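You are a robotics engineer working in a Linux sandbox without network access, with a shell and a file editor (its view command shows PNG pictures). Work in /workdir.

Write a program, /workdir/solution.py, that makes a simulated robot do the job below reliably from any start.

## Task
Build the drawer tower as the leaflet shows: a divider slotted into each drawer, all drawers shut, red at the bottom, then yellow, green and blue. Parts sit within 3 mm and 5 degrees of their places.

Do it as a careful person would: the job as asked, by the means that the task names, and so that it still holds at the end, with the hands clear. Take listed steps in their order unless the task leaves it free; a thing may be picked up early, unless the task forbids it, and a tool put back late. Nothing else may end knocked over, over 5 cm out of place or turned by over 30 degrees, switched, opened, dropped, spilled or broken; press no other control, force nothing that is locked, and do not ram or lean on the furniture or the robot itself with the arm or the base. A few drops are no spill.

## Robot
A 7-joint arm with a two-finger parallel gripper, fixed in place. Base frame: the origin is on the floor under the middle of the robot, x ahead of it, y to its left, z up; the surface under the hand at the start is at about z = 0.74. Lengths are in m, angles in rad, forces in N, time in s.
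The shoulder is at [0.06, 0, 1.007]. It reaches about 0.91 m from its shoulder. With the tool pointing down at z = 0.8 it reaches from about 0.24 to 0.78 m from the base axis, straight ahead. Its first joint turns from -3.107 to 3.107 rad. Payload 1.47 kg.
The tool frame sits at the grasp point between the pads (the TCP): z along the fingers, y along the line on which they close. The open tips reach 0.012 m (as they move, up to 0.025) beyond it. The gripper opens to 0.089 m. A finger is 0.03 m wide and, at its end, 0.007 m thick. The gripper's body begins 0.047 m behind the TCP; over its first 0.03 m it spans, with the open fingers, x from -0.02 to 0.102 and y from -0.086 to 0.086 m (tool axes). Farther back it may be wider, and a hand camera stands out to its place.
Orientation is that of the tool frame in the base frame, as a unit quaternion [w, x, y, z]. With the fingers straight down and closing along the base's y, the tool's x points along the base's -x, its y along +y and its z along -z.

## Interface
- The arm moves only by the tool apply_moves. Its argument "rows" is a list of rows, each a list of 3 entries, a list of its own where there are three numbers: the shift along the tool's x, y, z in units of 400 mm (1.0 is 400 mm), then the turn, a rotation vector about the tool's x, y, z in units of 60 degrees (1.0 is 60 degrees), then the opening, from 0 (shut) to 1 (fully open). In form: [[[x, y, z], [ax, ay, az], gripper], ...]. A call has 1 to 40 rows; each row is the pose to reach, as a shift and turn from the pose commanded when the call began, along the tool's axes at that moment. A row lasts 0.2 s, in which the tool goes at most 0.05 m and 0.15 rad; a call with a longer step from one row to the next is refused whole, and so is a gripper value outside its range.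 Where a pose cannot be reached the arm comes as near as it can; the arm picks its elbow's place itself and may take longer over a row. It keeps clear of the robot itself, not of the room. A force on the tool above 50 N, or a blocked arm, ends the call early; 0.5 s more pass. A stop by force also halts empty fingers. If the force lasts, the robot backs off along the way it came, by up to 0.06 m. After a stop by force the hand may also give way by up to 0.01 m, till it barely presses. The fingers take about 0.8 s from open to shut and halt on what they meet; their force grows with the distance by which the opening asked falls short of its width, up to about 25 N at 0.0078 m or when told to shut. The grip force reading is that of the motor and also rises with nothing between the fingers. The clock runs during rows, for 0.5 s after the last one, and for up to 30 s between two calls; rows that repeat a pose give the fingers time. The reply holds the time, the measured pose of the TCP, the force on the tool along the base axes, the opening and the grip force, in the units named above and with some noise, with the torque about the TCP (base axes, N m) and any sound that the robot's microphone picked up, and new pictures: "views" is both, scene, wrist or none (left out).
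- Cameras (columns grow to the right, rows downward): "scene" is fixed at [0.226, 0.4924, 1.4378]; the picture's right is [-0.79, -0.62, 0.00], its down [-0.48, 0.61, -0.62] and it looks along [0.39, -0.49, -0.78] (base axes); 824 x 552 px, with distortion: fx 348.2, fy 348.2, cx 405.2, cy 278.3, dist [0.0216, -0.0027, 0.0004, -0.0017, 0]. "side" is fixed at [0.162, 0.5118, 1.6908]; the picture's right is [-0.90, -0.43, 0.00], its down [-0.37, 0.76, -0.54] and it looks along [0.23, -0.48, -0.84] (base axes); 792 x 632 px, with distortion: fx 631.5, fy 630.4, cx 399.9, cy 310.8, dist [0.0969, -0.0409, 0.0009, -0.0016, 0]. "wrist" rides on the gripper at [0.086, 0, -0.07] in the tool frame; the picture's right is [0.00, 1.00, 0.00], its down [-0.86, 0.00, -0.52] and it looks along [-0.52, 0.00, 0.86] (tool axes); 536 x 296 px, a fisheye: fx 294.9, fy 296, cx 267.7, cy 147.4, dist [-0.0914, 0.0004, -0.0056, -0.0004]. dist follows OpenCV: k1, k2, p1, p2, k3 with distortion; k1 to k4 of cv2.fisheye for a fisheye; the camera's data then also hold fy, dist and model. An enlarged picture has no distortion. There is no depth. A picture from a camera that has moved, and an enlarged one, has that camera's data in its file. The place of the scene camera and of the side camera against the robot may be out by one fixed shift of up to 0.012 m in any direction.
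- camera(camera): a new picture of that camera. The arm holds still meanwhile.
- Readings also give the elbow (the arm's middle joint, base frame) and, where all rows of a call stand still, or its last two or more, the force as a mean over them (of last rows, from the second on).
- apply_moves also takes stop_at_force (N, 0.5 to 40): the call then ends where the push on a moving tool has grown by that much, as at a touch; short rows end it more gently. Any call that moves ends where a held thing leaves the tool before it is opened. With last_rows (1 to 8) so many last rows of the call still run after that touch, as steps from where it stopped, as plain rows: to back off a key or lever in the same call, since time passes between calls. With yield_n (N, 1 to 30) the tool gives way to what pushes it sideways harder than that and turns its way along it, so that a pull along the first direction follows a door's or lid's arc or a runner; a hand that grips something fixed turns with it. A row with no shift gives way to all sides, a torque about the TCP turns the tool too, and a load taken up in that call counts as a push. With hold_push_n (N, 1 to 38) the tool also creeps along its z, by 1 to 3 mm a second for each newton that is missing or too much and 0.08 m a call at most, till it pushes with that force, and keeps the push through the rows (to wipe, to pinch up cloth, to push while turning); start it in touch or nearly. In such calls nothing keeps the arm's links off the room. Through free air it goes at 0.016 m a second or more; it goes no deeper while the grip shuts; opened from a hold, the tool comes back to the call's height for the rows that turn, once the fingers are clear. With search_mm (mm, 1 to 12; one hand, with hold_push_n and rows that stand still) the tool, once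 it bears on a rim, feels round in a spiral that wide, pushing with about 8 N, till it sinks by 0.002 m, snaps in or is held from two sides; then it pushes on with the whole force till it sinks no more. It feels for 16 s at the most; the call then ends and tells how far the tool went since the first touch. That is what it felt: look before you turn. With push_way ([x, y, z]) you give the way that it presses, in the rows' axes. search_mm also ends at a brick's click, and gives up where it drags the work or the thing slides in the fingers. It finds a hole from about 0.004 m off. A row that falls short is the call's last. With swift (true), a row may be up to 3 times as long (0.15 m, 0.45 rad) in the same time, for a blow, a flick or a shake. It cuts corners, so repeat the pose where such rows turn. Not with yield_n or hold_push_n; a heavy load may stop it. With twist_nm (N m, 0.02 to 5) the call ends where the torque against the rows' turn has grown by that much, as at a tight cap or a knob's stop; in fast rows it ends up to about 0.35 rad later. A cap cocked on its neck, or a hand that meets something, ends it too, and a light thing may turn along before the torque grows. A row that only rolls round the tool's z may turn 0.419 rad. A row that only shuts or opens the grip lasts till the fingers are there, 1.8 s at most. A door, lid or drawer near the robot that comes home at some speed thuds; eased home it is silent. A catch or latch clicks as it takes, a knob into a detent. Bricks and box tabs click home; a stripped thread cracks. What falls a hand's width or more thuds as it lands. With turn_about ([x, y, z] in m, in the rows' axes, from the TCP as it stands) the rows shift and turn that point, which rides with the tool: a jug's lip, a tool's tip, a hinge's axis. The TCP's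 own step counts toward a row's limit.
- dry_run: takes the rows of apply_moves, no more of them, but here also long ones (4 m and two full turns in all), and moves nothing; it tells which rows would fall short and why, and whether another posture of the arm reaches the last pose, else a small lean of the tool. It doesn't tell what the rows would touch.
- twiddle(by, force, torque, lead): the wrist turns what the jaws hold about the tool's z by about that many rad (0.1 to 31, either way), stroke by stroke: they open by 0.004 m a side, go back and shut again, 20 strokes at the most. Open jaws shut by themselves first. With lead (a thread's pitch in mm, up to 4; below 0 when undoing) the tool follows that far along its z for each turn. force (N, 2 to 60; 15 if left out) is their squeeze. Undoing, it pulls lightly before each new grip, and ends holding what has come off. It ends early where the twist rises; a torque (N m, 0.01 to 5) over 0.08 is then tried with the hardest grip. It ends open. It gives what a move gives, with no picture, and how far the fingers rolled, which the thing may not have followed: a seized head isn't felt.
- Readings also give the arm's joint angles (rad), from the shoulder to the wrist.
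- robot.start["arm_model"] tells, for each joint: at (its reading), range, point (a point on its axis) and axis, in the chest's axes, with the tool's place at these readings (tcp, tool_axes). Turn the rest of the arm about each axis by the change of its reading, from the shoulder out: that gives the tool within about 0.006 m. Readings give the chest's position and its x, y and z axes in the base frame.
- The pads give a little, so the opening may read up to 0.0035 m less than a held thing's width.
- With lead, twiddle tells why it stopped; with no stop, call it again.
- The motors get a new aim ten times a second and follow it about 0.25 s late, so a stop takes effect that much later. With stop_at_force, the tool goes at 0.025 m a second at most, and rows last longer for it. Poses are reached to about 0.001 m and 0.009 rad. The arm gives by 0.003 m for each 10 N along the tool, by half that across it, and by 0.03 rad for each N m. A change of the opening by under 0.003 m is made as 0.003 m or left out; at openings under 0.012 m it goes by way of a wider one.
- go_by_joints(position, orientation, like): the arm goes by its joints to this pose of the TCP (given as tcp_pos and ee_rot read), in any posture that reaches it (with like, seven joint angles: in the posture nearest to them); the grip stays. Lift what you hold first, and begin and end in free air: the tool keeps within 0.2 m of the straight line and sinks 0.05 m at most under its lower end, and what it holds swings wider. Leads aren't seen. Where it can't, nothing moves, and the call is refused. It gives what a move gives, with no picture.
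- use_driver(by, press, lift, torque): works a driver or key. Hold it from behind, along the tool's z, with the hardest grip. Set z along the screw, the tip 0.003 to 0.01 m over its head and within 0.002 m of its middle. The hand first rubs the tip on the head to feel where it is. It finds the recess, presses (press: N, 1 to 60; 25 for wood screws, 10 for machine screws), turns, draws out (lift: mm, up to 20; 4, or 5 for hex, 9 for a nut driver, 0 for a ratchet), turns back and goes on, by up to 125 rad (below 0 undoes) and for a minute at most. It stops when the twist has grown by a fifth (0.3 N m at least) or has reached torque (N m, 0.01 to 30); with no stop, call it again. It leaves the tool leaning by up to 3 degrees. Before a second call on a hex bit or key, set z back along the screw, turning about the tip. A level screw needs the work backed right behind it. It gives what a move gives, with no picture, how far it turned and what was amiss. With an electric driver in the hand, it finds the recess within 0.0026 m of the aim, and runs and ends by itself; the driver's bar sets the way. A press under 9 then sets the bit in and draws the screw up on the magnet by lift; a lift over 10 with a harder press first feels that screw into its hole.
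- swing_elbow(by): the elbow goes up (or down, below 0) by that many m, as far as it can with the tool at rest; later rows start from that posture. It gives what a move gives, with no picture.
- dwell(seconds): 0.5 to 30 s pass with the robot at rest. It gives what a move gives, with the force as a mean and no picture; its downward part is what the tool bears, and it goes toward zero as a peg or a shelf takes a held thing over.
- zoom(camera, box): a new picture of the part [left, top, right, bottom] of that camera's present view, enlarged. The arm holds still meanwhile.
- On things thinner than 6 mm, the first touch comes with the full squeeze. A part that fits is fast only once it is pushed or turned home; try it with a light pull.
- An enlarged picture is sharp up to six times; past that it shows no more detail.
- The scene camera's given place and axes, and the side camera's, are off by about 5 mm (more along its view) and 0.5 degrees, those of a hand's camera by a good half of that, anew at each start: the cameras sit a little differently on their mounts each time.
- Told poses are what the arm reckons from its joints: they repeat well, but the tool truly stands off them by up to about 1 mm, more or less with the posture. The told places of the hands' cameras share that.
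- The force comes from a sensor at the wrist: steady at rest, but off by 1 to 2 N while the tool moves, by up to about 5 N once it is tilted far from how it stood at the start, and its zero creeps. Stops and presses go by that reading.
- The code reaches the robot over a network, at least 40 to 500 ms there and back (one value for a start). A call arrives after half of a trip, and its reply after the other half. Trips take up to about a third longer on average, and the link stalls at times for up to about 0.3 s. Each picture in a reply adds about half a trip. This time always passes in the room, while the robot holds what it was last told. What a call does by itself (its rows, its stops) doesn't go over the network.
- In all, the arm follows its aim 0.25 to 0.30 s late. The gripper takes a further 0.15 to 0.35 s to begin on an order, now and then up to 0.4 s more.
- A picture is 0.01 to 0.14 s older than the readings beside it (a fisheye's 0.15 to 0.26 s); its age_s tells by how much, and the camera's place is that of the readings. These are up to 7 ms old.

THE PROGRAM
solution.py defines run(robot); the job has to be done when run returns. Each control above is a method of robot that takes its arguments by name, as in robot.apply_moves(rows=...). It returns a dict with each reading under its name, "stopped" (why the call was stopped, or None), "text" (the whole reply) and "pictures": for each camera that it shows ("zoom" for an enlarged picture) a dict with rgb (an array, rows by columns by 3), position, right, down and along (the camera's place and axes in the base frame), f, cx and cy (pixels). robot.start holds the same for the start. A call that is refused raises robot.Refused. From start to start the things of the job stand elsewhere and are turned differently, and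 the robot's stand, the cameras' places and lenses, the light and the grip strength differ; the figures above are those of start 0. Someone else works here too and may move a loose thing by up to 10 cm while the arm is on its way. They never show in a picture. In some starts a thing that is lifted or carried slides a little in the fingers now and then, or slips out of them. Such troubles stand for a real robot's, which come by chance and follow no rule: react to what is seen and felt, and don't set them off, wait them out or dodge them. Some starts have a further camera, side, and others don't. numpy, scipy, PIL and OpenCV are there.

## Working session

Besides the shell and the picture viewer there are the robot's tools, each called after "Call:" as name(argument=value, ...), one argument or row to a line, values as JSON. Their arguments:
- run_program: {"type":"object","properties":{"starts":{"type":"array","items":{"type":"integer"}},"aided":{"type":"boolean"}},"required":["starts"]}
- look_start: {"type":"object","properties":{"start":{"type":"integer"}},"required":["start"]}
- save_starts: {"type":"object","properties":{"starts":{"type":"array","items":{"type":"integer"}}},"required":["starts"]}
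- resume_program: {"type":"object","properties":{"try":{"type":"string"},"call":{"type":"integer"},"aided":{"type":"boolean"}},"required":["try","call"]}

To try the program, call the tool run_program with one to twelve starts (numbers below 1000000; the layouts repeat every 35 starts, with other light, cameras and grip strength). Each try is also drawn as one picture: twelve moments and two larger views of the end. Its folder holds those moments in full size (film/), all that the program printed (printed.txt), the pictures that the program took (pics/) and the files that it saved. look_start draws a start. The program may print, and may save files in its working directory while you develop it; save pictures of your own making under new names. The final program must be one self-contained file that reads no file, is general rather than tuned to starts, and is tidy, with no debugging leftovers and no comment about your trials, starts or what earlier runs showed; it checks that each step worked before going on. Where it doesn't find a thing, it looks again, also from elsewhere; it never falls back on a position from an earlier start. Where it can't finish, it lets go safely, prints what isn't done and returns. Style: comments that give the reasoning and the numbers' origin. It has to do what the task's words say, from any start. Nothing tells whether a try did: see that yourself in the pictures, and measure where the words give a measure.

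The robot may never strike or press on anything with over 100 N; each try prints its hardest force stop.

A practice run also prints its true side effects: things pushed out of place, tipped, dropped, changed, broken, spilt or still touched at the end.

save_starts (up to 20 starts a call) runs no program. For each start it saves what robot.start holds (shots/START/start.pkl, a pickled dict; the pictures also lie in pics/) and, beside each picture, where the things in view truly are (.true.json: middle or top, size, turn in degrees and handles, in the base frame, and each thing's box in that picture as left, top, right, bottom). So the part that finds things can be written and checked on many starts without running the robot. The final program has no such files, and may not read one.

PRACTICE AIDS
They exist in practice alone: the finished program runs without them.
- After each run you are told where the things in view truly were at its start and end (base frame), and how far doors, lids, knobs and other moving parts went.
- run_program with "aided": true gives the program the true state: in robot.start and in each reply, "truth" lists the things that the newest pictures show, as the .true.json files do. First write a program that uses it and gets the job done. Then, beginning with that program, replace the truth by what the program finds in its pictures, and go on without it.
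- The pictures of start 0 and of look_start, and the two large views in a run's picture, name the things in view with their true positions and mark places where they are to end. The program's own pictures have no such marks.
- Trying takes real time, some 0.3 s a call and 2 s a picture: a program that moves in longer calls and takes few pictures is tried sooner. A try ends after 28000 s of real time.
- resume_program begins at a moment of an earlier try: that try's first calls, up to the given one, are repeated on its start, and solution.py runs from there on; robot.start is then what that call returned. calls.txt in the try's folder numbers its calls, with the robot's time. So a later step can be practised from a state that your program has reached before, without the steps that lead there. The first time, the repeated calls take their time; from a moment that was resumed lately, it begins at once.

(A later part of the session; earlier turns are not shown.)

```bash
cd /workdir; cat dev/src/30_arm.py dev/src/40_plan.py
```

```text
# ---------------------------------------------------------------- reach, clearance and paths

# The arm's build, read from its arm_model. The wrist joint lies behind and beside the tool's axis.
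SHOULDER = np.array([0.06, 0.0, 1.007])
UPPER_ARM, FOREARM, FOREARM_BEND = 0.2977, 0.3512, 0.2225
HAND_LENGTH, WRIST_OFFSET, ARM_RADIUS = 0.247, 0.076, 0.055


class Posture:
    """How the arm stands, elbow up, with the tool at T. strain is inf where it cannot."""

    def __init__(self, T):
        axis = T[:3, 2]
        knee = T[:3, 3] - HAND_LENGTH * axis
        forearm = (knee - SHOULDER) * [1, 1, 0]
        for _ in range(5):
            side = forearm - (forearm @ axis) * axis
            side /= norm(side)
            wrist = knee - WRIST_OFFSET * side
            span = wrist - SHOULDER
            stretch, out = norm(span), span * [1, 1, 0] / norm(span[:2])
            slope = np.arcsin(span[2] / stretch) - np.arccos(np.clip(
                (stretch ** 2 + FOREARM ** 2 - UPPER_ARM ** 2) / (2 * stretch * FOREARM), -1, 1))
            forearm = out * np.cos(slope - FOREARM_BEND) + UP * np.sin(slope - FOREARM_BEND)
        elbow = wrist - FOREARM * (out * np.cos(slope) + UP * np.sin(slope))
        self.stretch = stretch
        self.bend = np.arccos(np.clip(forearm @ axis, -1, 1))             # joint 6
        self.roll = np.arctan2(-side @ T[:3, 1], side @ T[:3, 0])         # joint 7
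        self.links = np.vstack([np.linspace(T[:3, 3] - 0.18 * axis, knee, 3), np.linspace(wrist, elbow, 8)])
        # Straight is a stretch of 0.649, and joint 7 ends at 3.054; a straight wrist moves wildly.
        fine = 0.24 < stretch < 0.644 and 0.2 < self.bend < 2.2 and abs(self.roll) < 2.98
        self.strain = (max(0, stretch - 0.6) * 12 + max(0, 0.5 - self.bend) + max(0, abs(self.roll) - 2.6)
                       if fine else np.inf)


def room_for(points, margins, things):
    """The least distance of any point from any thing, less that point's margin; 0.03 at the most."""
    least = 0.03
    for thing in things:
        local = apply(inv(thing.T), points)
        near = (np.abs(local - thing.shape.middle) - thing.shape.size / 2).max(1) - margins < least
        if near.any():
            least = min(least, (thing.shape.distance(local[near]) - margins[near]).min())
    return least


def clearance(T, opening, things, load=None):
    """Room to spare round the hand, the forearm and a load (a Thing in the tool frame), at T."""
    points, margins = hand_points(int(round(opening / MM)))
    links = Posture(T).links
    points, margins = np.vstack([apply(T, points), links]), np.r_[margins, np.full(len(links), ARM_RADIUS)]
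    least = min(room_for(points, margins, things), (points[:, 2] - margins).min() - TABLE)
    if load is not None:
        points = apply(T @ load.T, load.shape.surface)
        least = min(least, room_for(points, np.zeros(len(points)), things), points[:, 2].min() - TABLE)
    return least


def polar(T):
    """A tool pose as azimuth, radius, height, and its spin, roll and lean against the outward way.

    Moving straight in these keeps a load level and joint 7 away from its end.
    """
    x, y, z = T[:3, 3] - SHOULDER * [1, 1, 0]
    azimuth = np.arctan2(y, x)
    yaw, roll, lean = Rotation.from_matrix(T[:3, :3] * [1, -1, -1]).as_euler('ZXY')
    return np.array([azimuth, np.hypot(x, y), z, wrap(yaw - azimuth), roll, -lean])


def from_polar(azimuth, radius, z, spin=0.0, roll=0.0, lean=0.0):
    turn = Rotation.from_euler('ZXY', [azimuth + spin, roll, -lean]).as_matrix() * [1, -1, -1]
    return pose((SHOULDER[0] + radius * np.cos(azimuth), radius * np.sin(azimuth), z), turn)


def polar_line(a, b, step):
    """Poses from a (left out) to b, at most step apart, and three times step in rad."""
    d = np.abs(b - a)
    count = max(norm([d[0] * max(a[1], b[1]), d[1], d[2]]), norm([abs(b[0] + b[3] - a[0] - a[3]), *d[4:]]) / 3)
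    return [from_polar(*c) for c in np.linspace(a, b, int(count / step) + 2)[1:]]


def straight(A, B, step):
    """Poses on the straight line from A (left out) to B."""
    D = inv(A) @ B
    shift, turn = D[:3, 3], turn_of(D)
    count = int(max(norm(shift), norm(turn) / 3) / step) + 1
    return [A @ pose(shift * k / count, turn * k / count) for k in range(1, count + 1)]


def routes(a, b):
    """Ways from a to b, as corners in polar terms: low ones first, so that nothing can fall far."""
    def at(c, z, radius=np.inf, **_):
        return np.r_[c[0], min(c[1], radius), z, c[3:]]

    low, high = (a, b) if a[2] <= b[2] else (b, a)
    ways = []
    for radius in (np.inf, 0.6, 0.52, 0.44):
        shrink = max(0, max(a[1], b[1]) - radius)
        for share in (1, 0.8, 0.6, 0.4, 0.2, 0):
            for lift in (0, 0.04):
                foot = at(np.r_[low[:2] + share * (high[:2] - low[:2]), high[2:]], low[2] + lift, radius)
                if low[2] + lift <= high[2]:
                    ways.append((shrink + lift + 0.1 * (1 - share),
                                 [at(low, low[2] + lift, radius), foot, at(foot, high[2])]))
        for lift in (0, 0.03, 0.06, 0.1, 0.15, 0.22):
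            top = high[2] + lift
            ways.append((0.1 + shrink + lift, [at(low, top, radius), at(high, top, radius)]))
            ways.append((0.12 + shrink + lift, [at(low, top), at(low, top, radius), at(high, top, radius)]))
    for _, corners_ in sorted(ways, key=lambda way: way[0]):
        way = [low, *corners_, high]
        yield way if low is a else way[::-1]


def find_route(A, B, opening, things, load=None):
    """Poses that take the tool from A to B within reach and clear of things, or None."""
    # Rounded corners and errors of sight ask for 15 mm, unless an end has less room than that.
    need = min(0.015, *(clearance(T, opening, things, load) - 2 * MM for T in (A, B)))

    @lru_cache(None)
    def passable(a, b):
        poses = polar_line(np.array(a), np.array(b), 0.015)[:-1] + [from_polar(*b)]
        return (all(Posture(T).strain < np.inf or min(gap(T, A)[0], gap(T, B)[0]) < 0.02 for T in poses)
                and all(clearance(T, opening, things, load) >= need for T in poses))

    for way in routes(polar(A), polar(B)):
        legs = [(a, b) for a, b in zip(way, way[1:]) if norm(a - b) > 1e-6]
        if all(passable(tuple(a), tuple(b)) for a, b in legs):
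            # The arm follows 0.3 s late, so each corner is held for a row lest it be cut.
            lines = [polar_line(a, b, 0.04 if load is None else 0.03) for a, b in legs]
            return [T for line in lines for T in line + line[-1:]] + [B]
    return None


# ---------------------------------------------------------------- the robot

class Arm:
    """The robot's controls, in terms of poses in the base frame."""

    def __init__(self, robot):
        self.robot, self.reading = robot, robot.start
        self.aim = self.tool                 # the pose last commanded, from which rows count
        self.opening = self.width
        self.lens = robot.start['pictures']['wrist']
        self.mount = inv(self.tool) @ camera_pose(self.lens)
        self.mount_error = np.eye(4)

    @property
    def tool(self):
        w, x, y, z = self.reading['ee_rot']
        return pose(self.reading['tcp_pos'], Rotation.from_quat([x, y, z, w]).as_matrix())

    @property
    def width(self):
        return self.reading['grip_width']

    def follow(self, poses, **options):
        """Goes through the poses, a row each. Tells whether it got to the end unstopped."""
        while poses:
            rows = []
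            for T in poses[:40]:
                D = inv(self.aim) @ T
                if rows and norm(turn_of(D)) > 2.5:
                    break
                rows.append([(D[:3, 3] / 0.4).tolist(), (turn_of(D) / np.radians(60)).tolist(),
                             min(1.0, self.opening / FULL_OPENING)])
            self.reading = self.robot.apply_moves(rows=rows, **options)
            self.aim, poses = poses[len(rows) - 1], poses[len(rows):]
            if self.reading['stopped']:
                self.aim = pose(self.tool[:3, 3], self.aim[:3, :3]) if gap(self.aim, self.tool)[1] < 0.012 \
                    else self.tool
                return False
        return True

    def go(self, poses):
        """A move through free air that ends at rest, ready for a picture."""
        if not self.follow(poses + poses[-1:]):
            raise Trouble('a move was stopped: ' + self.reading['stopped'])
        # After a stop the aim is known only by a noisy reading; later landings put that right.
        self.aim = pose((self.tool[:3, 3] - self.aim[:3, 3]) / 4) @ self.aim

    def line(self, T, step=0.02):
        self.go(straight(self.aim, T, step))

    def feel(self, T, force):
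        """Goes slowly towards T, till a touch of that force. Tells whether it got there."""
        return self.follow(straight(self.aim, T, 0.004), stop_at_force=force)

    def settle(self, T):
        """Goes to T with care for the angle, which a drawer 130 mm long needs to 3 mrad.

        The arm ignores turns under 9 mrad and lands within about 3, so a poor landing is made
        again from 20 mrad away.
        """
        self.line(T)
        for _ in range(4):
            error = turn_of(self.tool @ inv(T))
            if abs(error[2]) < 0.003 and norm(error) < 0.007:
                return
            self.go([T @ pose(turn=(0, 0, 0.02))] * 2 + [T])

    def grip(self, opening):
        self.opening = opening
        self.follow([self.aim] * 2)

    def unwind(self, T):
        """Goes to T by the joints, into the plain elbow-up posture that the planner assumes."""
        x, y, z, w = Rotation.from_matrix(T[:3, :3]).as_quat()
        posture = Posture(T)
        self.reading = self.robot.go_by_joints(
            position=T[:3, 3].tolist(), orientation=[w, x, y, z],
            like=[float(polar(T)[0]), 0, 0, 1.6, 0, float(posture.bend), float(posture.roll)])
        self.aim = T
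        if self.reading['stopped']:
            raise Trouble('a move was stopped: ' + self.reading['stopped'])

    def look(self, points=None):
        """An enlarged picture of those of the points that are in view, or else of the view's middle."""
        size = np.array(self.lens['rgb'].shape[1::-1], float)
        low, high = size / 2 - 170, size / 2 + 170
        if points is not None:
            camera = self.mount @ self.mount_error
            points = apply(inv(self.tool), points)
            free = hand(int(round(self.width / MM))).entry(camera[:3, 3], points - camera[:3, 3]) > 1
            local = apply(inv(camera), points[free])
            local = local[(np.abs(local[:, :2]) < local[:, 2:] * [1.3, 0.75]).all(1)]
            if len(local) > 8:
                # The enlargement is the square round the box's corners, once they are undistorted.
                slopes = local[:, :2] / local[:, 2:]
                left, right = np.sort([slopes.min(0) - 0.06, slopes.max(0) + 0.06], axis=0)
                box = np.array([left, [left[0], right[1]], [right[0], left[1]], right])
                aside = norm(box, axis=1)[:, None] + 1e-9
                uv = size / 2 + self.lens['f'] * np.arctan(aside) / aside * box
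                low = np.array([uv[[0, 1], 0].mean(), uv[[0, 2], 1].mean()])
                high = np.array([uv[[2, 3], 0].mean(), uv[[1, 3], 1].mean()])
        box = np.r_[np.clip(low, 0, size - 20), np.clip(high, 20, size)]
        picture = self.robot.zoom(camera='wrist', box=box.tolist())['pictures']['zoom']
        return View(picture, self.tool, self.width, self.mount_error)

# ---------------------------------------------------------------- grips and plans

CARRY = 0.068            # a carried part's underside passes 21 mm over the pegs of a loose frame
HOVER = 0.07             # height of the fingertips over the table for the last look before a pick
FINGER = 15              # half the width of a finger, in mm


class Grip:
    """A way to pinch a wall of a part: T is the tool's pose in the part's frame."""

    def __init__(self, spot, yaw, lean, wall, cost, final=True):
        """spot is where the tips are over the wall's middle (mm), with the camera towards yaw.

        wall holds its top, how deep the tips go, how low a corner of theirs may come, its
        thickness, and the opening that leaves room for errors of sight (all mm).
        """
        top, depth, floor, thickness, opening = wall
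        self.width, self.opening, self.final = thickness * MM, opening * MM, final
        z = max(top - depth, floor + FINGER * abs(np.sin(lean)))
        ahead = (top - z) * np.tan(lean) / 2            # centres the patch that the pads press on
        tips = np.array([spot[0] + ahead * np.cos(yaw), spot[1] + ahead * np.sin(yaw), z]) * MM
        self.T = downward(tips, yaw, lean) @ pose((0, 0, -tip_reach(self.width)))
        self.cost = cost + lean ** 2 + (0.5 * lean ** 2 if lean < 0 else 0)


def knob_grip(lean, facing):
    """The knob is 17 mm long, so the fingers stay just 2 mm off the drawer's front (y = -61.7)."""
    inward = lean * facing
    z = max(7.5, 3 + FINGER * abs(np.sin(lean)))
    edge = max(FINGER * np.cos(lean), FINGER / np.cos(lean) - (35 - z) * np.tan(inward))
    y = -63.7 - edge - (24.5 - z) * np.tan(inward) / 2
    # With the camera over the drawer, both its ends and all four posts of the frame are in view.
    return Grip((0, y), facing * np.pi / 2, lean, (24.5, 17, 3, 23.8, 38), 0 if facing > 0 else 0.6)


def pinches(spot, yaw, wall, leans, cost, final=True):
    return [Grip(spot, yaw + turn, lean, wall, cost, final) for turn in (0, np.pi) for lean in leans]


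@lru_cache(None)
def grips(shape):
    """All the grips of a part. Those that are not final would not fit into the tower."""
    along, leans = np.pi / 2, (0, 0.15, 0.3, 0.45, 0.6, 0.75, 0.9)
    leans += tuple(-lean for lean in leans[1:])
    if shape is FRAME:
        wall = (40, 22, 7, 2.8, 18)
        return (pinches((45.6, 0), along, wall, leans, 0) + pinches((-45.6, 0), along, wall, leans, 0)
                + pinches((0, 57.6), 0, wall, leans, 0.1))
    if shape is DRAWER:
        wall = (33, 20, 6, 2.9, 18)
        return ([knob_grip(lean * facing, facing) for facing in (1, -1) for lean in (-0.3, -0.15, 0, 0.15, 0.3, 0.45, 0.6)]
                + [grip for x in (-33.85, 33.85) for grip in pinches((x, -31), along, wall, leans, 0, False)]
                + pinches((0, 53.1), 0, wall, leans, 0.2, False))
    if shape is COVER:
        rim = (19, 7, 12, 2.7, 16)
        return (pinches((0, 0), along, (28, 15, 12.5, 3.9, 18), leans, 0)
                + [grip for x, y in itertools.product((-23, 23), (-57.65, 57.65))
                   for grip in pinches((x, y), 0, rim, leans, 0.5, False)])
    return pinches((0, 0), 0, (28, 14, 11, 2.4, 13), [lean for lean in leans if abs(lean) < 0.5], 0)


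def hover_over(T, opening):
    """The tool raised from T till its lowest point is HOVER over the table, or 30 mm at least."""
    lowest = apply(T, hand_points(int(round(opening / MM)))[0])[:, 2].min()
    return raised(T, max(0.03, TABLE + HOVER - lowest))


def stops(part_T, grip, rise):
    """The tool's poses with the part at part_T: down, half way up, and up."""
    return [raised(part_T @ grip.T, share * rise) for share in (0, 0.5, 1)]


def strain_of(poses):
    return max(Posture(T).strain for T in poses[::len(poses) - 1])


def roomy(poses, opening, things):
    return all(clearance(T, opening, things) > -0.1 * MM for T in poses)


def cheapest(options, check):
    """The first of the (cost, option) pairs, by cost, that passes a costly check."""
    for cost, option in sorted((pair for pair in options if pair[0] < np.inf), key=lambda pair: pair[0]):
        if check(*option):
            return cost, option
    return np.inf, None


class Goal:
    """Where a part belongs: on which base, and at which poses it is lowered into that."""

    def __init__(self, name, base):
        self.name, self.base, self.out = name, base, 0
        # The offset of its place from the base's origin; how far above that the base begins
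        # (pegs, posts or walls); how far above it the part clears all of the tower; and by how
        # much it may miss in x and y and still go in.
        if name == 'divider':
            self.shape, offset, mouth, rise, play = DIVIDER, (0, 0.5, 2.9), 30.1, 53, (0.8, 1.2)
        elif name.endswith('drawer'):
            # Lowered 10 mm out, a drawer has to pass between the two front posts only.
            self.shape, offset, mouth, rise, play, self.out = DRAWER, (0, 0, 3), 37, 56, (0.7, 0), 10 * MM
        else:
            self.shape = FRAME if name == 'frame' else COVER
            offset, mouth, rise, play = (0, 0, 12 if base.shape is PLATE else 40), 7, 22, (1.3, 1.3)
        self.offset, self.mouth, self.rise = pose(np.array(offset) * MM), mouth * MM, rise * MM
        self.play = np.array(play) * MM

    @property
    def home(self):
        return self.base.T @ self.offset

    @property
    def seats(self):
        T = self.home @ pose((0, -self.out, 0))
        return [T, T @ flat(0, 0, 0, np.pi)] if self.shape.two_way else [T]

    def options(self):
        """The cost of each way to hold the part at the tower, with its grip and seat."""
        return [(grip.cost + strain_of(stops(seat, grip, self.rise)), (grip, seat))
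                for grip in grips(self.shape) if grip.final for seat in self.seats]

    def best(self, things):
        return cheapest(self.options(), lambda grip, seat: roomy(stops(seat, grip, self.rise), grip.opening, things))


def plan_direct(T, goal, things):
    """The best way to take a part from T to its goal in one go: cost, (grip, seat)."""
    options = [(cost + strain_of(stops(T, grip, CARRY)), (grip, seat)) for cost, (grip, seat) in goal.options()]
    return cheapest(options, lambda grip, seat: roomy(
        stops(T, grip, CARRY) + stops(seat, grip, goal.rise), grip.opening, things))


def usable_grips(part, things):
    """The grips by which a part can be lifted from where it is, as (cost, grip), the best first."""
    options = sorted(((grip.cost + strain_of(stops(part.T, grip, CARRY)), grip) for grip in grips(part.shape)),
                     key=lambda pair: pair[0])
    return ((cost, grip) for cost, grip in options
            if cost < np.inf and roomy(stops(part.T, grip, CARRY), grip.opening, things))


def ground_under(things):
    """A polygon that is surely table: it spans the inner halves of the parts that stand there."""
    points = np.vstack([apply(thing.T, (thing.shape.hull + thing.shape.middle) / 2) for thing in things])
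    return cv2.convexHull(np.float32(points[:, :2]))[:, 0]


def parking_places(shape, ground, things):
    """Poses for a part on the ground (a polygon known to be table) that look free of things."""
    low, high = ground.min(0), ground.max(0)
    for x, y in itertools.product(np.arange(low[0], high[0], 0.025), np.arange(low[1], high[1], 0.025)):
        middle = np.array([[x, y, TABLE + 5 * MM]])
        if (cv2.pointPolygonTest(ground, (float(x), float(y)), False) >= 0
                and 0.3 < norm(middle[0, :2] - SHOULDER[:2]) < 0.72
                and room_for(middle, np.full(1, shape.size[:2].min() / 2), things) > 0.015):
            for yaw in np.arange(0, 2 * np.pi, np.pi / 6):
                yield flat(x, y, TABLE, yaw) @ pose(-shape.middle * [1, 1, 0])


def plan_parking(part, holds, things, keep_out, ground, goal=None):
    """A free place for a part, and one of the holds (cost, grip) that gets it there: cost, (grip, place).

    With a goal, the part has to be easy to take on from there.
    """
    if goal is not None:
        least, way = goal.best(things)
        if way is None:
            return np.inf, None
    options = []
    for place in parking_places(part.shape, ground, things + keep_out):
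        distance, angle = gap(part.T, place)
        cost = distance + 0.05 * angle + (0 if goal is None else Posture(place @ way[0].T).strain)
        options += [(cost + own + Posture(place @ grip.T).strain, (grip, place))
                    for own, grip in holds if cost < np.inf]

    def works(grip, place):
        poses, points = stops(place, grip, CARRY), apply(place, part.shape.surface)
        return (room_for(points, np.zeros(len(points)), things + keep_out) > 0.015
                and strain_of(poses) < np.inf and roomy(poses, grip.opening, things)
                and (goal is None or plan_direct(place, goal, things)[0] < least + 0.4))

    return cheapest(options, works)
```

```bash
cd /workdir; cat dev/src/50_job.py; cat dev/hook.py
```

```text
# ---------------------------------------------------------------- the job

STEPS = [name for colour in ('red', 'yellow', 'green', 'blue')
         for name in ('frame', colour + ' drawer', 'divider')] + ['cover']

# The survey goes out along an arc with the camera looking straight down (it is set 0.54 rad to the
# fingers), twice raising its eye to the leaflet, and back along an inner arc for what the fingers hid.
STATIONS = ([from_polar(azimuth, 0.45, 1.2, lean=0.9) if abs(azimuth) == 0.2 else from_polar(azimuth, 0.51, 1.14, lean=0.54)
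             for azimuth in (-0.8, -0.4, -0.2, 0, 0.2, 0.4, 0.8)]
            + [from_polar(azimuth, 0.37, 1.06, spin, lean=0.25) for azimuth, spin in ((0.7, 0.6), (0, 0), (-0.7, -0.6))])

# The room that the hand needs round the tower, most of it in front; no part is parked there.
TOWER_YARD = Solid([[-85, 85, -135, 85, 0, 50]])

# Where to try next, in steps of a goal's play, when a part lands on an edge instead of going in.
NUDGES = [(0, 0), (0, 0), (1, 0), (-1, 0), (0, 1), (0, -1), (1, 1), (-1, -1), (1, -1), (-1, 1), (2, 0), (-2, 0)]


SURE = 0.33              # a close fit matches by 0.45 to 0.9 on the part, and by under 0.25 off it
NARROW = 0.013           # an opening at which the fingers hide little


class Job:
    def __init__(self, robot):
        self.arm = Arm(robot)
        self.leaflet = None
        self.tower = []                  # the plate, and the parts built onto it
        self.loose = []                  # the parts on the table, and the dividers' block
        self.slots = BLOCK_SLOTS         # the slots that still hold a divider
        self.load = None                 # the part in the hand, posed in the tool frame
        self.grip = None
        self.ground = None

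    # -- what is where

    def things(self, *but):
        return [thing for thing in [self.leaflet, *self.tower, *self.loose] if thing and thing not in but]

    @property
    def to_do(self):
        return STEPS[max(0, len(self.tower) - 1):]

    @property
    def block(self):
        return next((thing for thing in self.loose if thing.name == 'block'), None)

    def goal(self, name):
        wanted = (DRAWER,) if name == 'divider' else (FRAME, PLATE)
        return Goal(name, [thing for thing in self.tower if thing.shape in wanted][-1])

    def wanted(self):
        shapes = {'frame': FRAME, 'cover': COVER}
        return ([(name, shapes.get(name, DRAWER)) for name in self.to_do if name != 'divider']
                + [('block', block_with(self.slots))] + ([] if self.tower else [('plate', PLATE)]))

    def sweep(self, stations):
        views = []
        for T in stations:
            self.travel(T)
            views.append(self.arm.look())
        return views

    def first_survey(self):
        arm = self.arm
        arm.grip(FULL_OPENING)
        arm.line(raised(arm.aim, max(0, 1.12 - arm.aim[2, 3])), 0.04)
        arm.unwind(STATIONS[0])
        views = self.sweep(STATIONS)
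        self.leaflet = find_leaflet(views)
        self.loose = find_parts(views, self.wanted(), [self.leaflet])
        arm.mount_error = calibrate(views, self.loose, arm.mount_error)

        # Close views from all sides settle the camera's place for the distance it will work at.
        part = min(self.loose, key=lambda thing: norm(thing.middle[:2] - [0.48, 0]))
        azimuth, radius = polar(pose(part.middle))[:2]
        close = [from_polar(azimuth, radius, z, spin) for spin, z in ((-2.2, 0.9), (-0.75, 0.86), (0.75, 0.9), (2.2, 0.86))]
        close = self.sweep([T for T in close if Posture(T).strain < np.inf
                            and clearance(T, FULL_OPENING, self.things()) > 0.02])
        self.loose = find_parts(views, self.wanted(), [self.leaflet])
        arm.mount_error = calibrate(views + close, self.loose, arm.mount_error)
        self.ground = ground_under(self.loose)

    def survey(self):
        """Looks over the whole table again, since something is not where it was."""
        self.arm.grip(FULL_OPENING)
        views = self.sweep(STATIONS)
        if len(self.tower) == 1:
            self.tower = []
        self.loose = find_parts(views, self.wanted(), [self.leaflet, *self.tower])

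    def choose_front(self):
        """The plate is the same either way round; the front goes where drawers are easiest to put in."""
        plate = next((thing for thing in self.loose if thing.name == 'plate'), None)
        if plate is None:
            raise Trouble('the foot plate is not to be seen')
        self.loose.remove(plate)

        def trouble_with(T):
            goals = [Goal('drawer', Thing('frame', FRAME, raised(T, z * MM))) for z in (12, 132)]
            return (sum(goal.best([self.leaflet])[0] for goal in goals)
                    + 0.3 * min(1, goals[0].best(self.things())[0]))

        plate.T = min((plate.T, plate.T @ flat(0, 0, 0, np.pi)), key=trouble_with)
        self.tower = [plate]

    # -- moving about

    def travel(self, T, *but):
        route = find_route(self.arm.aim, T, self.arm.opening, self.things(*but), self.load)
        if route is None:
            raise Trouble('no clear way for the arm')
        self.arm.go(route)

    def holds(self):
        return self.load is not None and abs(self.arm.width - self.grip.width) < 1.5 * MM

    def look_at(self, *things):
        return self.arm.look(np.vstack([apply(thing.T, thing.shape.points) for thing in things]))

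    def held(self):
        """The part in the hand, posed in the base frame."""
        return Thing(self.load.name, self.load.shape, self.arm.tool @ self.load.T)

    def measure_load(self):
        """The pads fix the part across themselves; along them it may have slid or turned.

        A little play across them is allowed for the camera's own errors, which the base shares.
        """
        if not self.holds():
            raise Trouble(f'the {self.load.name} is no longer between the fingers')
        view, tool = self.look_at(self.held()), self.arm.tool
        slid = self.load.T @ self.grip.T
        start = tool @ pose(slid[:3, 3] * [1, 0, 1], turn_of(slid) * [0, 1, 0]) @ inv(self.grip.T)
        axes = np.c_[np.cross(tool[:3, 1], UP), tool[:3, 1], UP]
        lever = apply(start, self.load.shape.middle) - apply(tool, 0.014 * UP)
        near, far = (Fit(self.load.shape, start, [view],
                         freedoms([slide, MM, slide], [0, 20 * slide, 0.006], axes, lever), self.things())
                     for slide in (2 * MM, 8 * MM))
        if self.load.shape is DIVIDER:
            return
        fit = far if far.match > near.match + 0.03 else near
        if fit.match < SURE:
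            raise Trouble(f'the {self.load.name} does not look as it should in the fingers')
        self.load.T = inv(tool) @ fit.T

    # -- picking and putting down

    def candidates(self, name):
        """The parts of that name, each with the other things that are in its way."""
        if name != 'divider':
            return [(part, self.things(part)) for part in self.loose if part.name == name]
        block = self.block
        return [(Thing(name, DIVIDER, block.T @ pose((0, y * MM, 4 * MM))),
                 self.things(block) + [Thing('block', block_with(tuple(s for s in self.slots if s != y)), block.T)])
                for y in (self.slots if block else ())]

    def pick(self, part, grip):
        arm = self.arm
        seen = self.block if part.shape is DIVIDER else part
        within = inv(seen.T) @ part.T
        arm.grip(grip.opening)
        self.travel(hover_over(part.T @ grip.T, grip.opening))
        view = self.look_at(seen)
        fit = either_way(seen.shape, seen.T, [view], on_level(4 * MM, 0.04), self.things(seen))
        if fit.match < SURE or gap(fit.T, seen.T)[1] > 1:
            raise Trouble(f'the {seen.name} is not where it was')
        seen.T = fit.T
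        part.T = seen.T @ within
        at = part.T @ grip.T
        arm.line(raised(at, part.shape.size[2]))
        if not arm.feel(at, 5):
            arm.line(hover_over(at, grip.opening))
            raise Trouble(f'the fingers met something on their way to the {part.name}')
        arm.grip(0)
        self.load, self.grip = Thing(part.name, part.shape, inv(arm.tool) @ part.T), grip
        if not self.holds():
            self.let_go()
            raise Trouble(f'the fingers did not close on the {part.name}')
        self.load.T[1, 3] = inv(grip.T)[1, 3]          # closing has centred it between the pads
        if part.shape is DIVIDER:
            self.slots = tuple(y for y in self.slots if abs(y * MM - within[1, 3]) > MM)
            seen.shape = block_with(self.slots)
        else:
            self.loose.remove(part)
        arm.go(straight(at, raised(at, 0.012), 0.004) + straight(raised(at, 0.012), raised(at, CARRY), 0.015))
        self.measure_load()

    def let_go(self):
        self.arm.grip(self.grip.opening)
        self.load = None
        self.arm.line(raised(self.arm.aim, 0.045), 0.01)

    def park(self, place):
        """Stands the part in the hand on the table."""
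        self.travel(raised(place, CARRY) @ inv(self.load.T))
        self.measure_load()
        at = place @ inv(self.load.T)
        self.arm.line(raised(at, 0.05))
        self.arm.feel(raised(at, -MM), 3)
        part = self.held()
        if part.T[2, 3] > TABLE + 4 * MM:
            self.arm.line(raised(at, CARRY))
            raise Trouble(f'something stands where the {part.name} was to be put down')
        self.loose.append(Thing(part.name, part.shape, flat(*part.T[:2, 3], TABLE, yaw_of(part.T))))
        self.let_go()

    def shift(self, part, goal=None, away_from=None):
        """Moves a part to a free place, from which it is easy to take to its goal if it has one."""
        things = self.things(part)
        keep_out = [Thing('', TOWER_YARD, thing.T) for thing in (self.tower[0], away_from)] if away_from else []
        holds = list(itertools.islice(usable_grips(part, things), 5))
        way = plan_parking(part, holds, things, keep_out, self.ground, goal)[1]
        if way is not None:
            self.pick(part, way[0])
            self.park(way[1])
        return way is not None

    def fetch(self, goal):
        """Gets the next part into the hand, by way of the table where need be; gives its seat."""
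        for _ in range(5):
            plans = []
            for part, things in self.candidates(goal.name):
                cost, way = plan_direct(part.T, goal, things)
                # Parts near the tower go first, which makes room there.
                plans.append((cost + 2 * norm(part.middle - apply(self.tower[0].T, np.array([0, -0.1, 0]))),
                              cost, part, way))
            if not plans:
                raise Trouble(f'no {goal.name} is to be seen')
            _, cost, part, way = min(plans, key=lambda plan: plan[0])
            least, ideal = goal.best([self.leaflet, *self.tower])
            if ideal is None:
                break
            if cost > least + 0.55 and part.shape is not DIVIDER and self.shift(part, goal):
                continue
            if way is not None:
                within = inv(goal.base.T) @ way[1]
                self.sight(goal, *way)
                self.pick(part, way[0])
                return goal.base.T @ within
            if not self.make_room(part, goal, *ideal):
                break
        raise Trouble(f'no way to take the {goal.name} to the tower')

    def make_room(self, part, goal, grip, seat):
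        """Moves aside a loose part that is in the hand's way, at the tower or at this part."""
        needs = [(stops(seat, grip, goal.rise), grip)]
        needs += [(stops(part.T, hold, CARRY), hold)
                  for _, hold in itertools.islice(usable_grips(part, [self.leaflet, *self.tower]), 3)]
        return any(self.shift(other, away_from=part)
                   for poses, hold in needs for other in list(self.loose)
                   if other not in (part, self.block) and not roomy(poses, hold.opening, [other]))

    # -- building in

    def sight(self, goal, grip, seat):
        """Measures the base while the hand is empty, since a part in the hand would hide it.

        The hand is turned as it will be with the part, so the camera's errors cancel.
        """
        base, T = goal.base, raised(seat @ grip.T, goal.rise)
        ahead = np.cross(T[:3, 1], UP)
        centred = pose(0.7 * ahead * ((base.middle - T[:3, 3]) @ ahead)) @ T
        self.arm.grip(NARROW)
        self.travel(centred if Posture(centred).strain < np.inf and roomy([centred], NARROW, self.things()) else T)
        fit = Fit(base.shape, base.T, [self.look_at(base)], freedoms([3 * MM, 3 * MM, 1.5 * MM], [0, 0, 0.02]),
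                  self.things(base))
        if fit.match < SURE:
            raise Trouble(f'the {base.name} is not where it was')
        base.T = fit.T

    def height_over(self, seat):
        return (self.held().middle - apply(seat, self.load.shape.middle))[2]

    def tool_for(self, T):
        """The tool's pose that puts the part in the hand at T."""
        return T @ inv(self.load.T)

    def lower(self, goal, seat):
        """Lowers the part by touch, trying a little aside whenever it lands on an edge."""
        arm = self.arm
        for nudge in NUDGES:
            aimed = pose(goal.base.T[:3, :2] @ (goal.play * nudge)) @ seat
            arm.line(self.tool_for(raised(aimed, goal.mouth + 6 * MM)))
            self.measure_load()
            arm.settle(self.tool_for(raised(aimed, goal.mouth + 3 * MM)))
            touched = not arm.feel(self.tool_for(raised(aimed, -3 * MM)), 3)
            if 1.5 * MM < self.height_over(seat) < 0.65 * goal.mouth:
                # It has gone in, but rubs on the tapers that centre it.
                arm.feel(raised(arm.aim, -self.height_over(seat) - 3 * MM), 7)
            self.measure_load()
            if not touched:
                raise Trouble(f'there is nothing under the {goal.name}')
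            if self.height_over(seat) < 2.5 * MM:
                return aimed
        raise Trouble(f'the {goal.name} does not go into its place')

    def shut(self, goal, lowered):
        """Slides the drawer in, swinging its back end aside if that meets a post."""
        arm = self.arm
        # Half a millimetre is left, since a push would shift the light frames in their play.
        lifted = raised(lowered, self.height_over(lowered) + 0.6 * MM)
        for swing in (0, 0, 1, -1, 2, -2, 3, -3):
            start = lifted @ pose((0, -44 * MM, 0), (0, 0, 0.005 * swing)) @ pose((0, 44 * MM, 0))
            arm.settle(self.tool_for(start))
            arm.feel(self.tool_for(start @ pose((0, goal.out - 0.5 * MM, 0))), 2)
            self.measure_load()
            if (inv(goal.home) @ self.held().T)[1, 3] > -2 * MM:
                return
        raise Trouble(f'the {goal.name} does not shut')

    def build_in(self, goal, seat):
        if goal.shape in (FRAME, COVER):
            # The pegs have half a millimetre of play, which must not add up from tier to tier.
            drift = (self.tower[0].middle - goal.base.middle) * [1, 1, 0]
            seat = pose(np.clip(drift, -0.4 * MM, 0.4 * MM)) @ seat
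        self.travel(self.tool_for(raised(seat, goal.rise)))
        self.measure_load()
        lowered = self.lower(goal, seat)
        if goal.out:
            self.shut(goal, lowered)
        part = self.held()
        self.let_go()
        part.T = goal.home
        fit = Fit(part.shape, part.T, [self.look_at(part)], freedoms([2 * MM] * 3, [0.03] * 3), self.things())
        print(goal.name, round(fit.match, 2), np.round((inv(goal.home) @ fit.T)[:3, 3] / MM, 1), np.round(turn_of(inv(goal.home) @ fit.T) * 1e3))
        self.tower.append(part)

    def recover(self):
        self.arm.grip(0.03)
        self.load = None
        self.arm.line(raised(self.arm.aim, 0.05))
        self.survey()

    def build(self):
        self.first_survey()
        troubles = 0
        while self.to_do and troubles < 3:
            try:
                if not self.tower:
                    self.choose_front()
                goal = self.goal(self.to_do[0])
                self.build_in(goal, self.fetch(goal))
            except Trouble as trouble:
                print('Trouble:', trouble)
                troubles += 1
                self.recover()
        self.travel(STATIONS[-2])


def run(robot):
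    Job(robot).build()


# ======== DEV HOOK ========
import pickle as _pk, time as _tm, traceback as _tb, sys as _sys
np.set_printoptions(suppress=True, linewidth=200, precision=1)
_L = dict(f=None, views=[], n=0, calls=0, job=None)
def _log(*a):
    print(*a, file=_L['f'], flush=True)
def _d(A, B):
    D = inv(A) @ B
    return np.r_[D[:3, 3], turn_of(D)] * 1e3
_print = print
def print(*a, **k):
    if 'file' in k: return _print(*a, **k)
    _log('PRINT', *a)
    if _L.get('echo'): _print(*a)
_follow = Arm.follow
def _f(self, poses, **o):
    T = poses[-1]; ok = _follow(self, poses, **o); r = self.reading
    _log(f"  t={r['clock']:.0f} {_sys._getframe(1).f_code.co_name}/{_sys._getframe(2).f_code.co_name} n={len(poses)} z={r['tcp_pos'][2]:.4f} err", np.r_[self.tool[:3,3]-T[:3,3], turn_of(self.tool@inv(T))]*1e3, 'F', r['ft_force'], 'w', r['grip_width'], 'j3 %.2f j6 %.2f j7 %.2f'%tuple(r['joint angles'][i] for i in (2,5,6)), (r['stopped'] or '')[:90], r.get('sound') or '')
    return ok
Arm.follow = _f
_look = Arm.look
def _lk(self, points=None):
    v = _look(self, points); v.id = _L['n']; _L['n'] += 1; v.fits = []; j = _L['job']
    v.rec = dict(id=v.id, jpg=cv2.imencode('.png', v.rgb)[1], f=v.f, centre=v.centre, told=v.told, tool=v.tool, width=self.width, M=self.mount_error, fits=v.fits,
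                 things=[(t.name, t.shape.boxes, t.T.copy()) for t in j.things()], load=j.load and (j.load.name, j.load.T.copy()), by=_sys._getframe(2).f_code.co_name)
    _L['views'].append(v.rec); return v
Arm.look = _lk
_fit = Fit.__init__
def _ft(self, shape, T, views, basis, *a, **k):
    _fit(self, shape, T, views, basis, *a, **k); fr = _sys._getframe(1); st = []
    while fr: st.append(fr.f_code.co_name); fr = fr.f_back
    if not {'find_parts', 'calibrate', 'find_leaflet', 'find_fallen'} & set(st):
        nm = {id(FRAME): 'frame', id(DRAWER): 'drawer', id(DIVIDER): 'divider', id(COVER): 'cover', id(PLATE): 'plate'}.get(id(shape), 'block')
        _log(f"    fit v{[v.id for v in views]} {[s for s in st[1:] if s[0]!='<' and s!='either_way'][0]} {nm} m={self.match:.2f} seen={self.seen:.2f} f={views[-1].f:.0f} d", _d(T, self.T))
        for v in views: v.fits.append((nm, shape.boxes, T, self.T, self.match))
Fit.__init__ = _ft
def _wrap(name):
    fn = getattr(Job, name)
    def w(self, *a, **k):
        _log('>', name, *[getattr(x, 'name', '') for x in a], *[('grip', x.T[:3,3]*1e3, round(polar(x.T)[5],2)) for x in a if isinstance(x, Grip)], f'cpu {_tm.process_time():.0f}')
        r = fn(self, *a, **k)
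        if 'survey' in name: _log('  M', _d(np.eye(4), self.arm.mount_error), [(t.name, np.round(t.middle[:2]*1e3,1).tolist(), round(float(np.degrees(yaw_of(t.T))),1)) for t in self.things()])
        return r
    setattr(Job, name, w)
for _n in ('first_survey', 'survey', 'sight', 'pick', 'park', 'build_in', 'recover', 'make_room', 'shift'):
    if hasattr(Job, _n): _wrap(_n)
_init = Job.__init__
def _i(self, robot): _L['job'] = self; _init(self, robot)
Job.__init__ = _i
_run = run
def run(robot):
    _L.update(f=open('log.txt', 'w'), views=[], n=0)
    try: _run(robot)
    except Exception: _log(_tb.format_exc()); _print(_tb.format_exc()[-600:])
    finally:
        _pk.dump(_L['views'], open('views.pkl', 'wb')); j = _L['job']; _log('END', len(j.tower), 'clock', j.arm.reading['clock'], f'cpu {_tm.process_time():.0f}')
```

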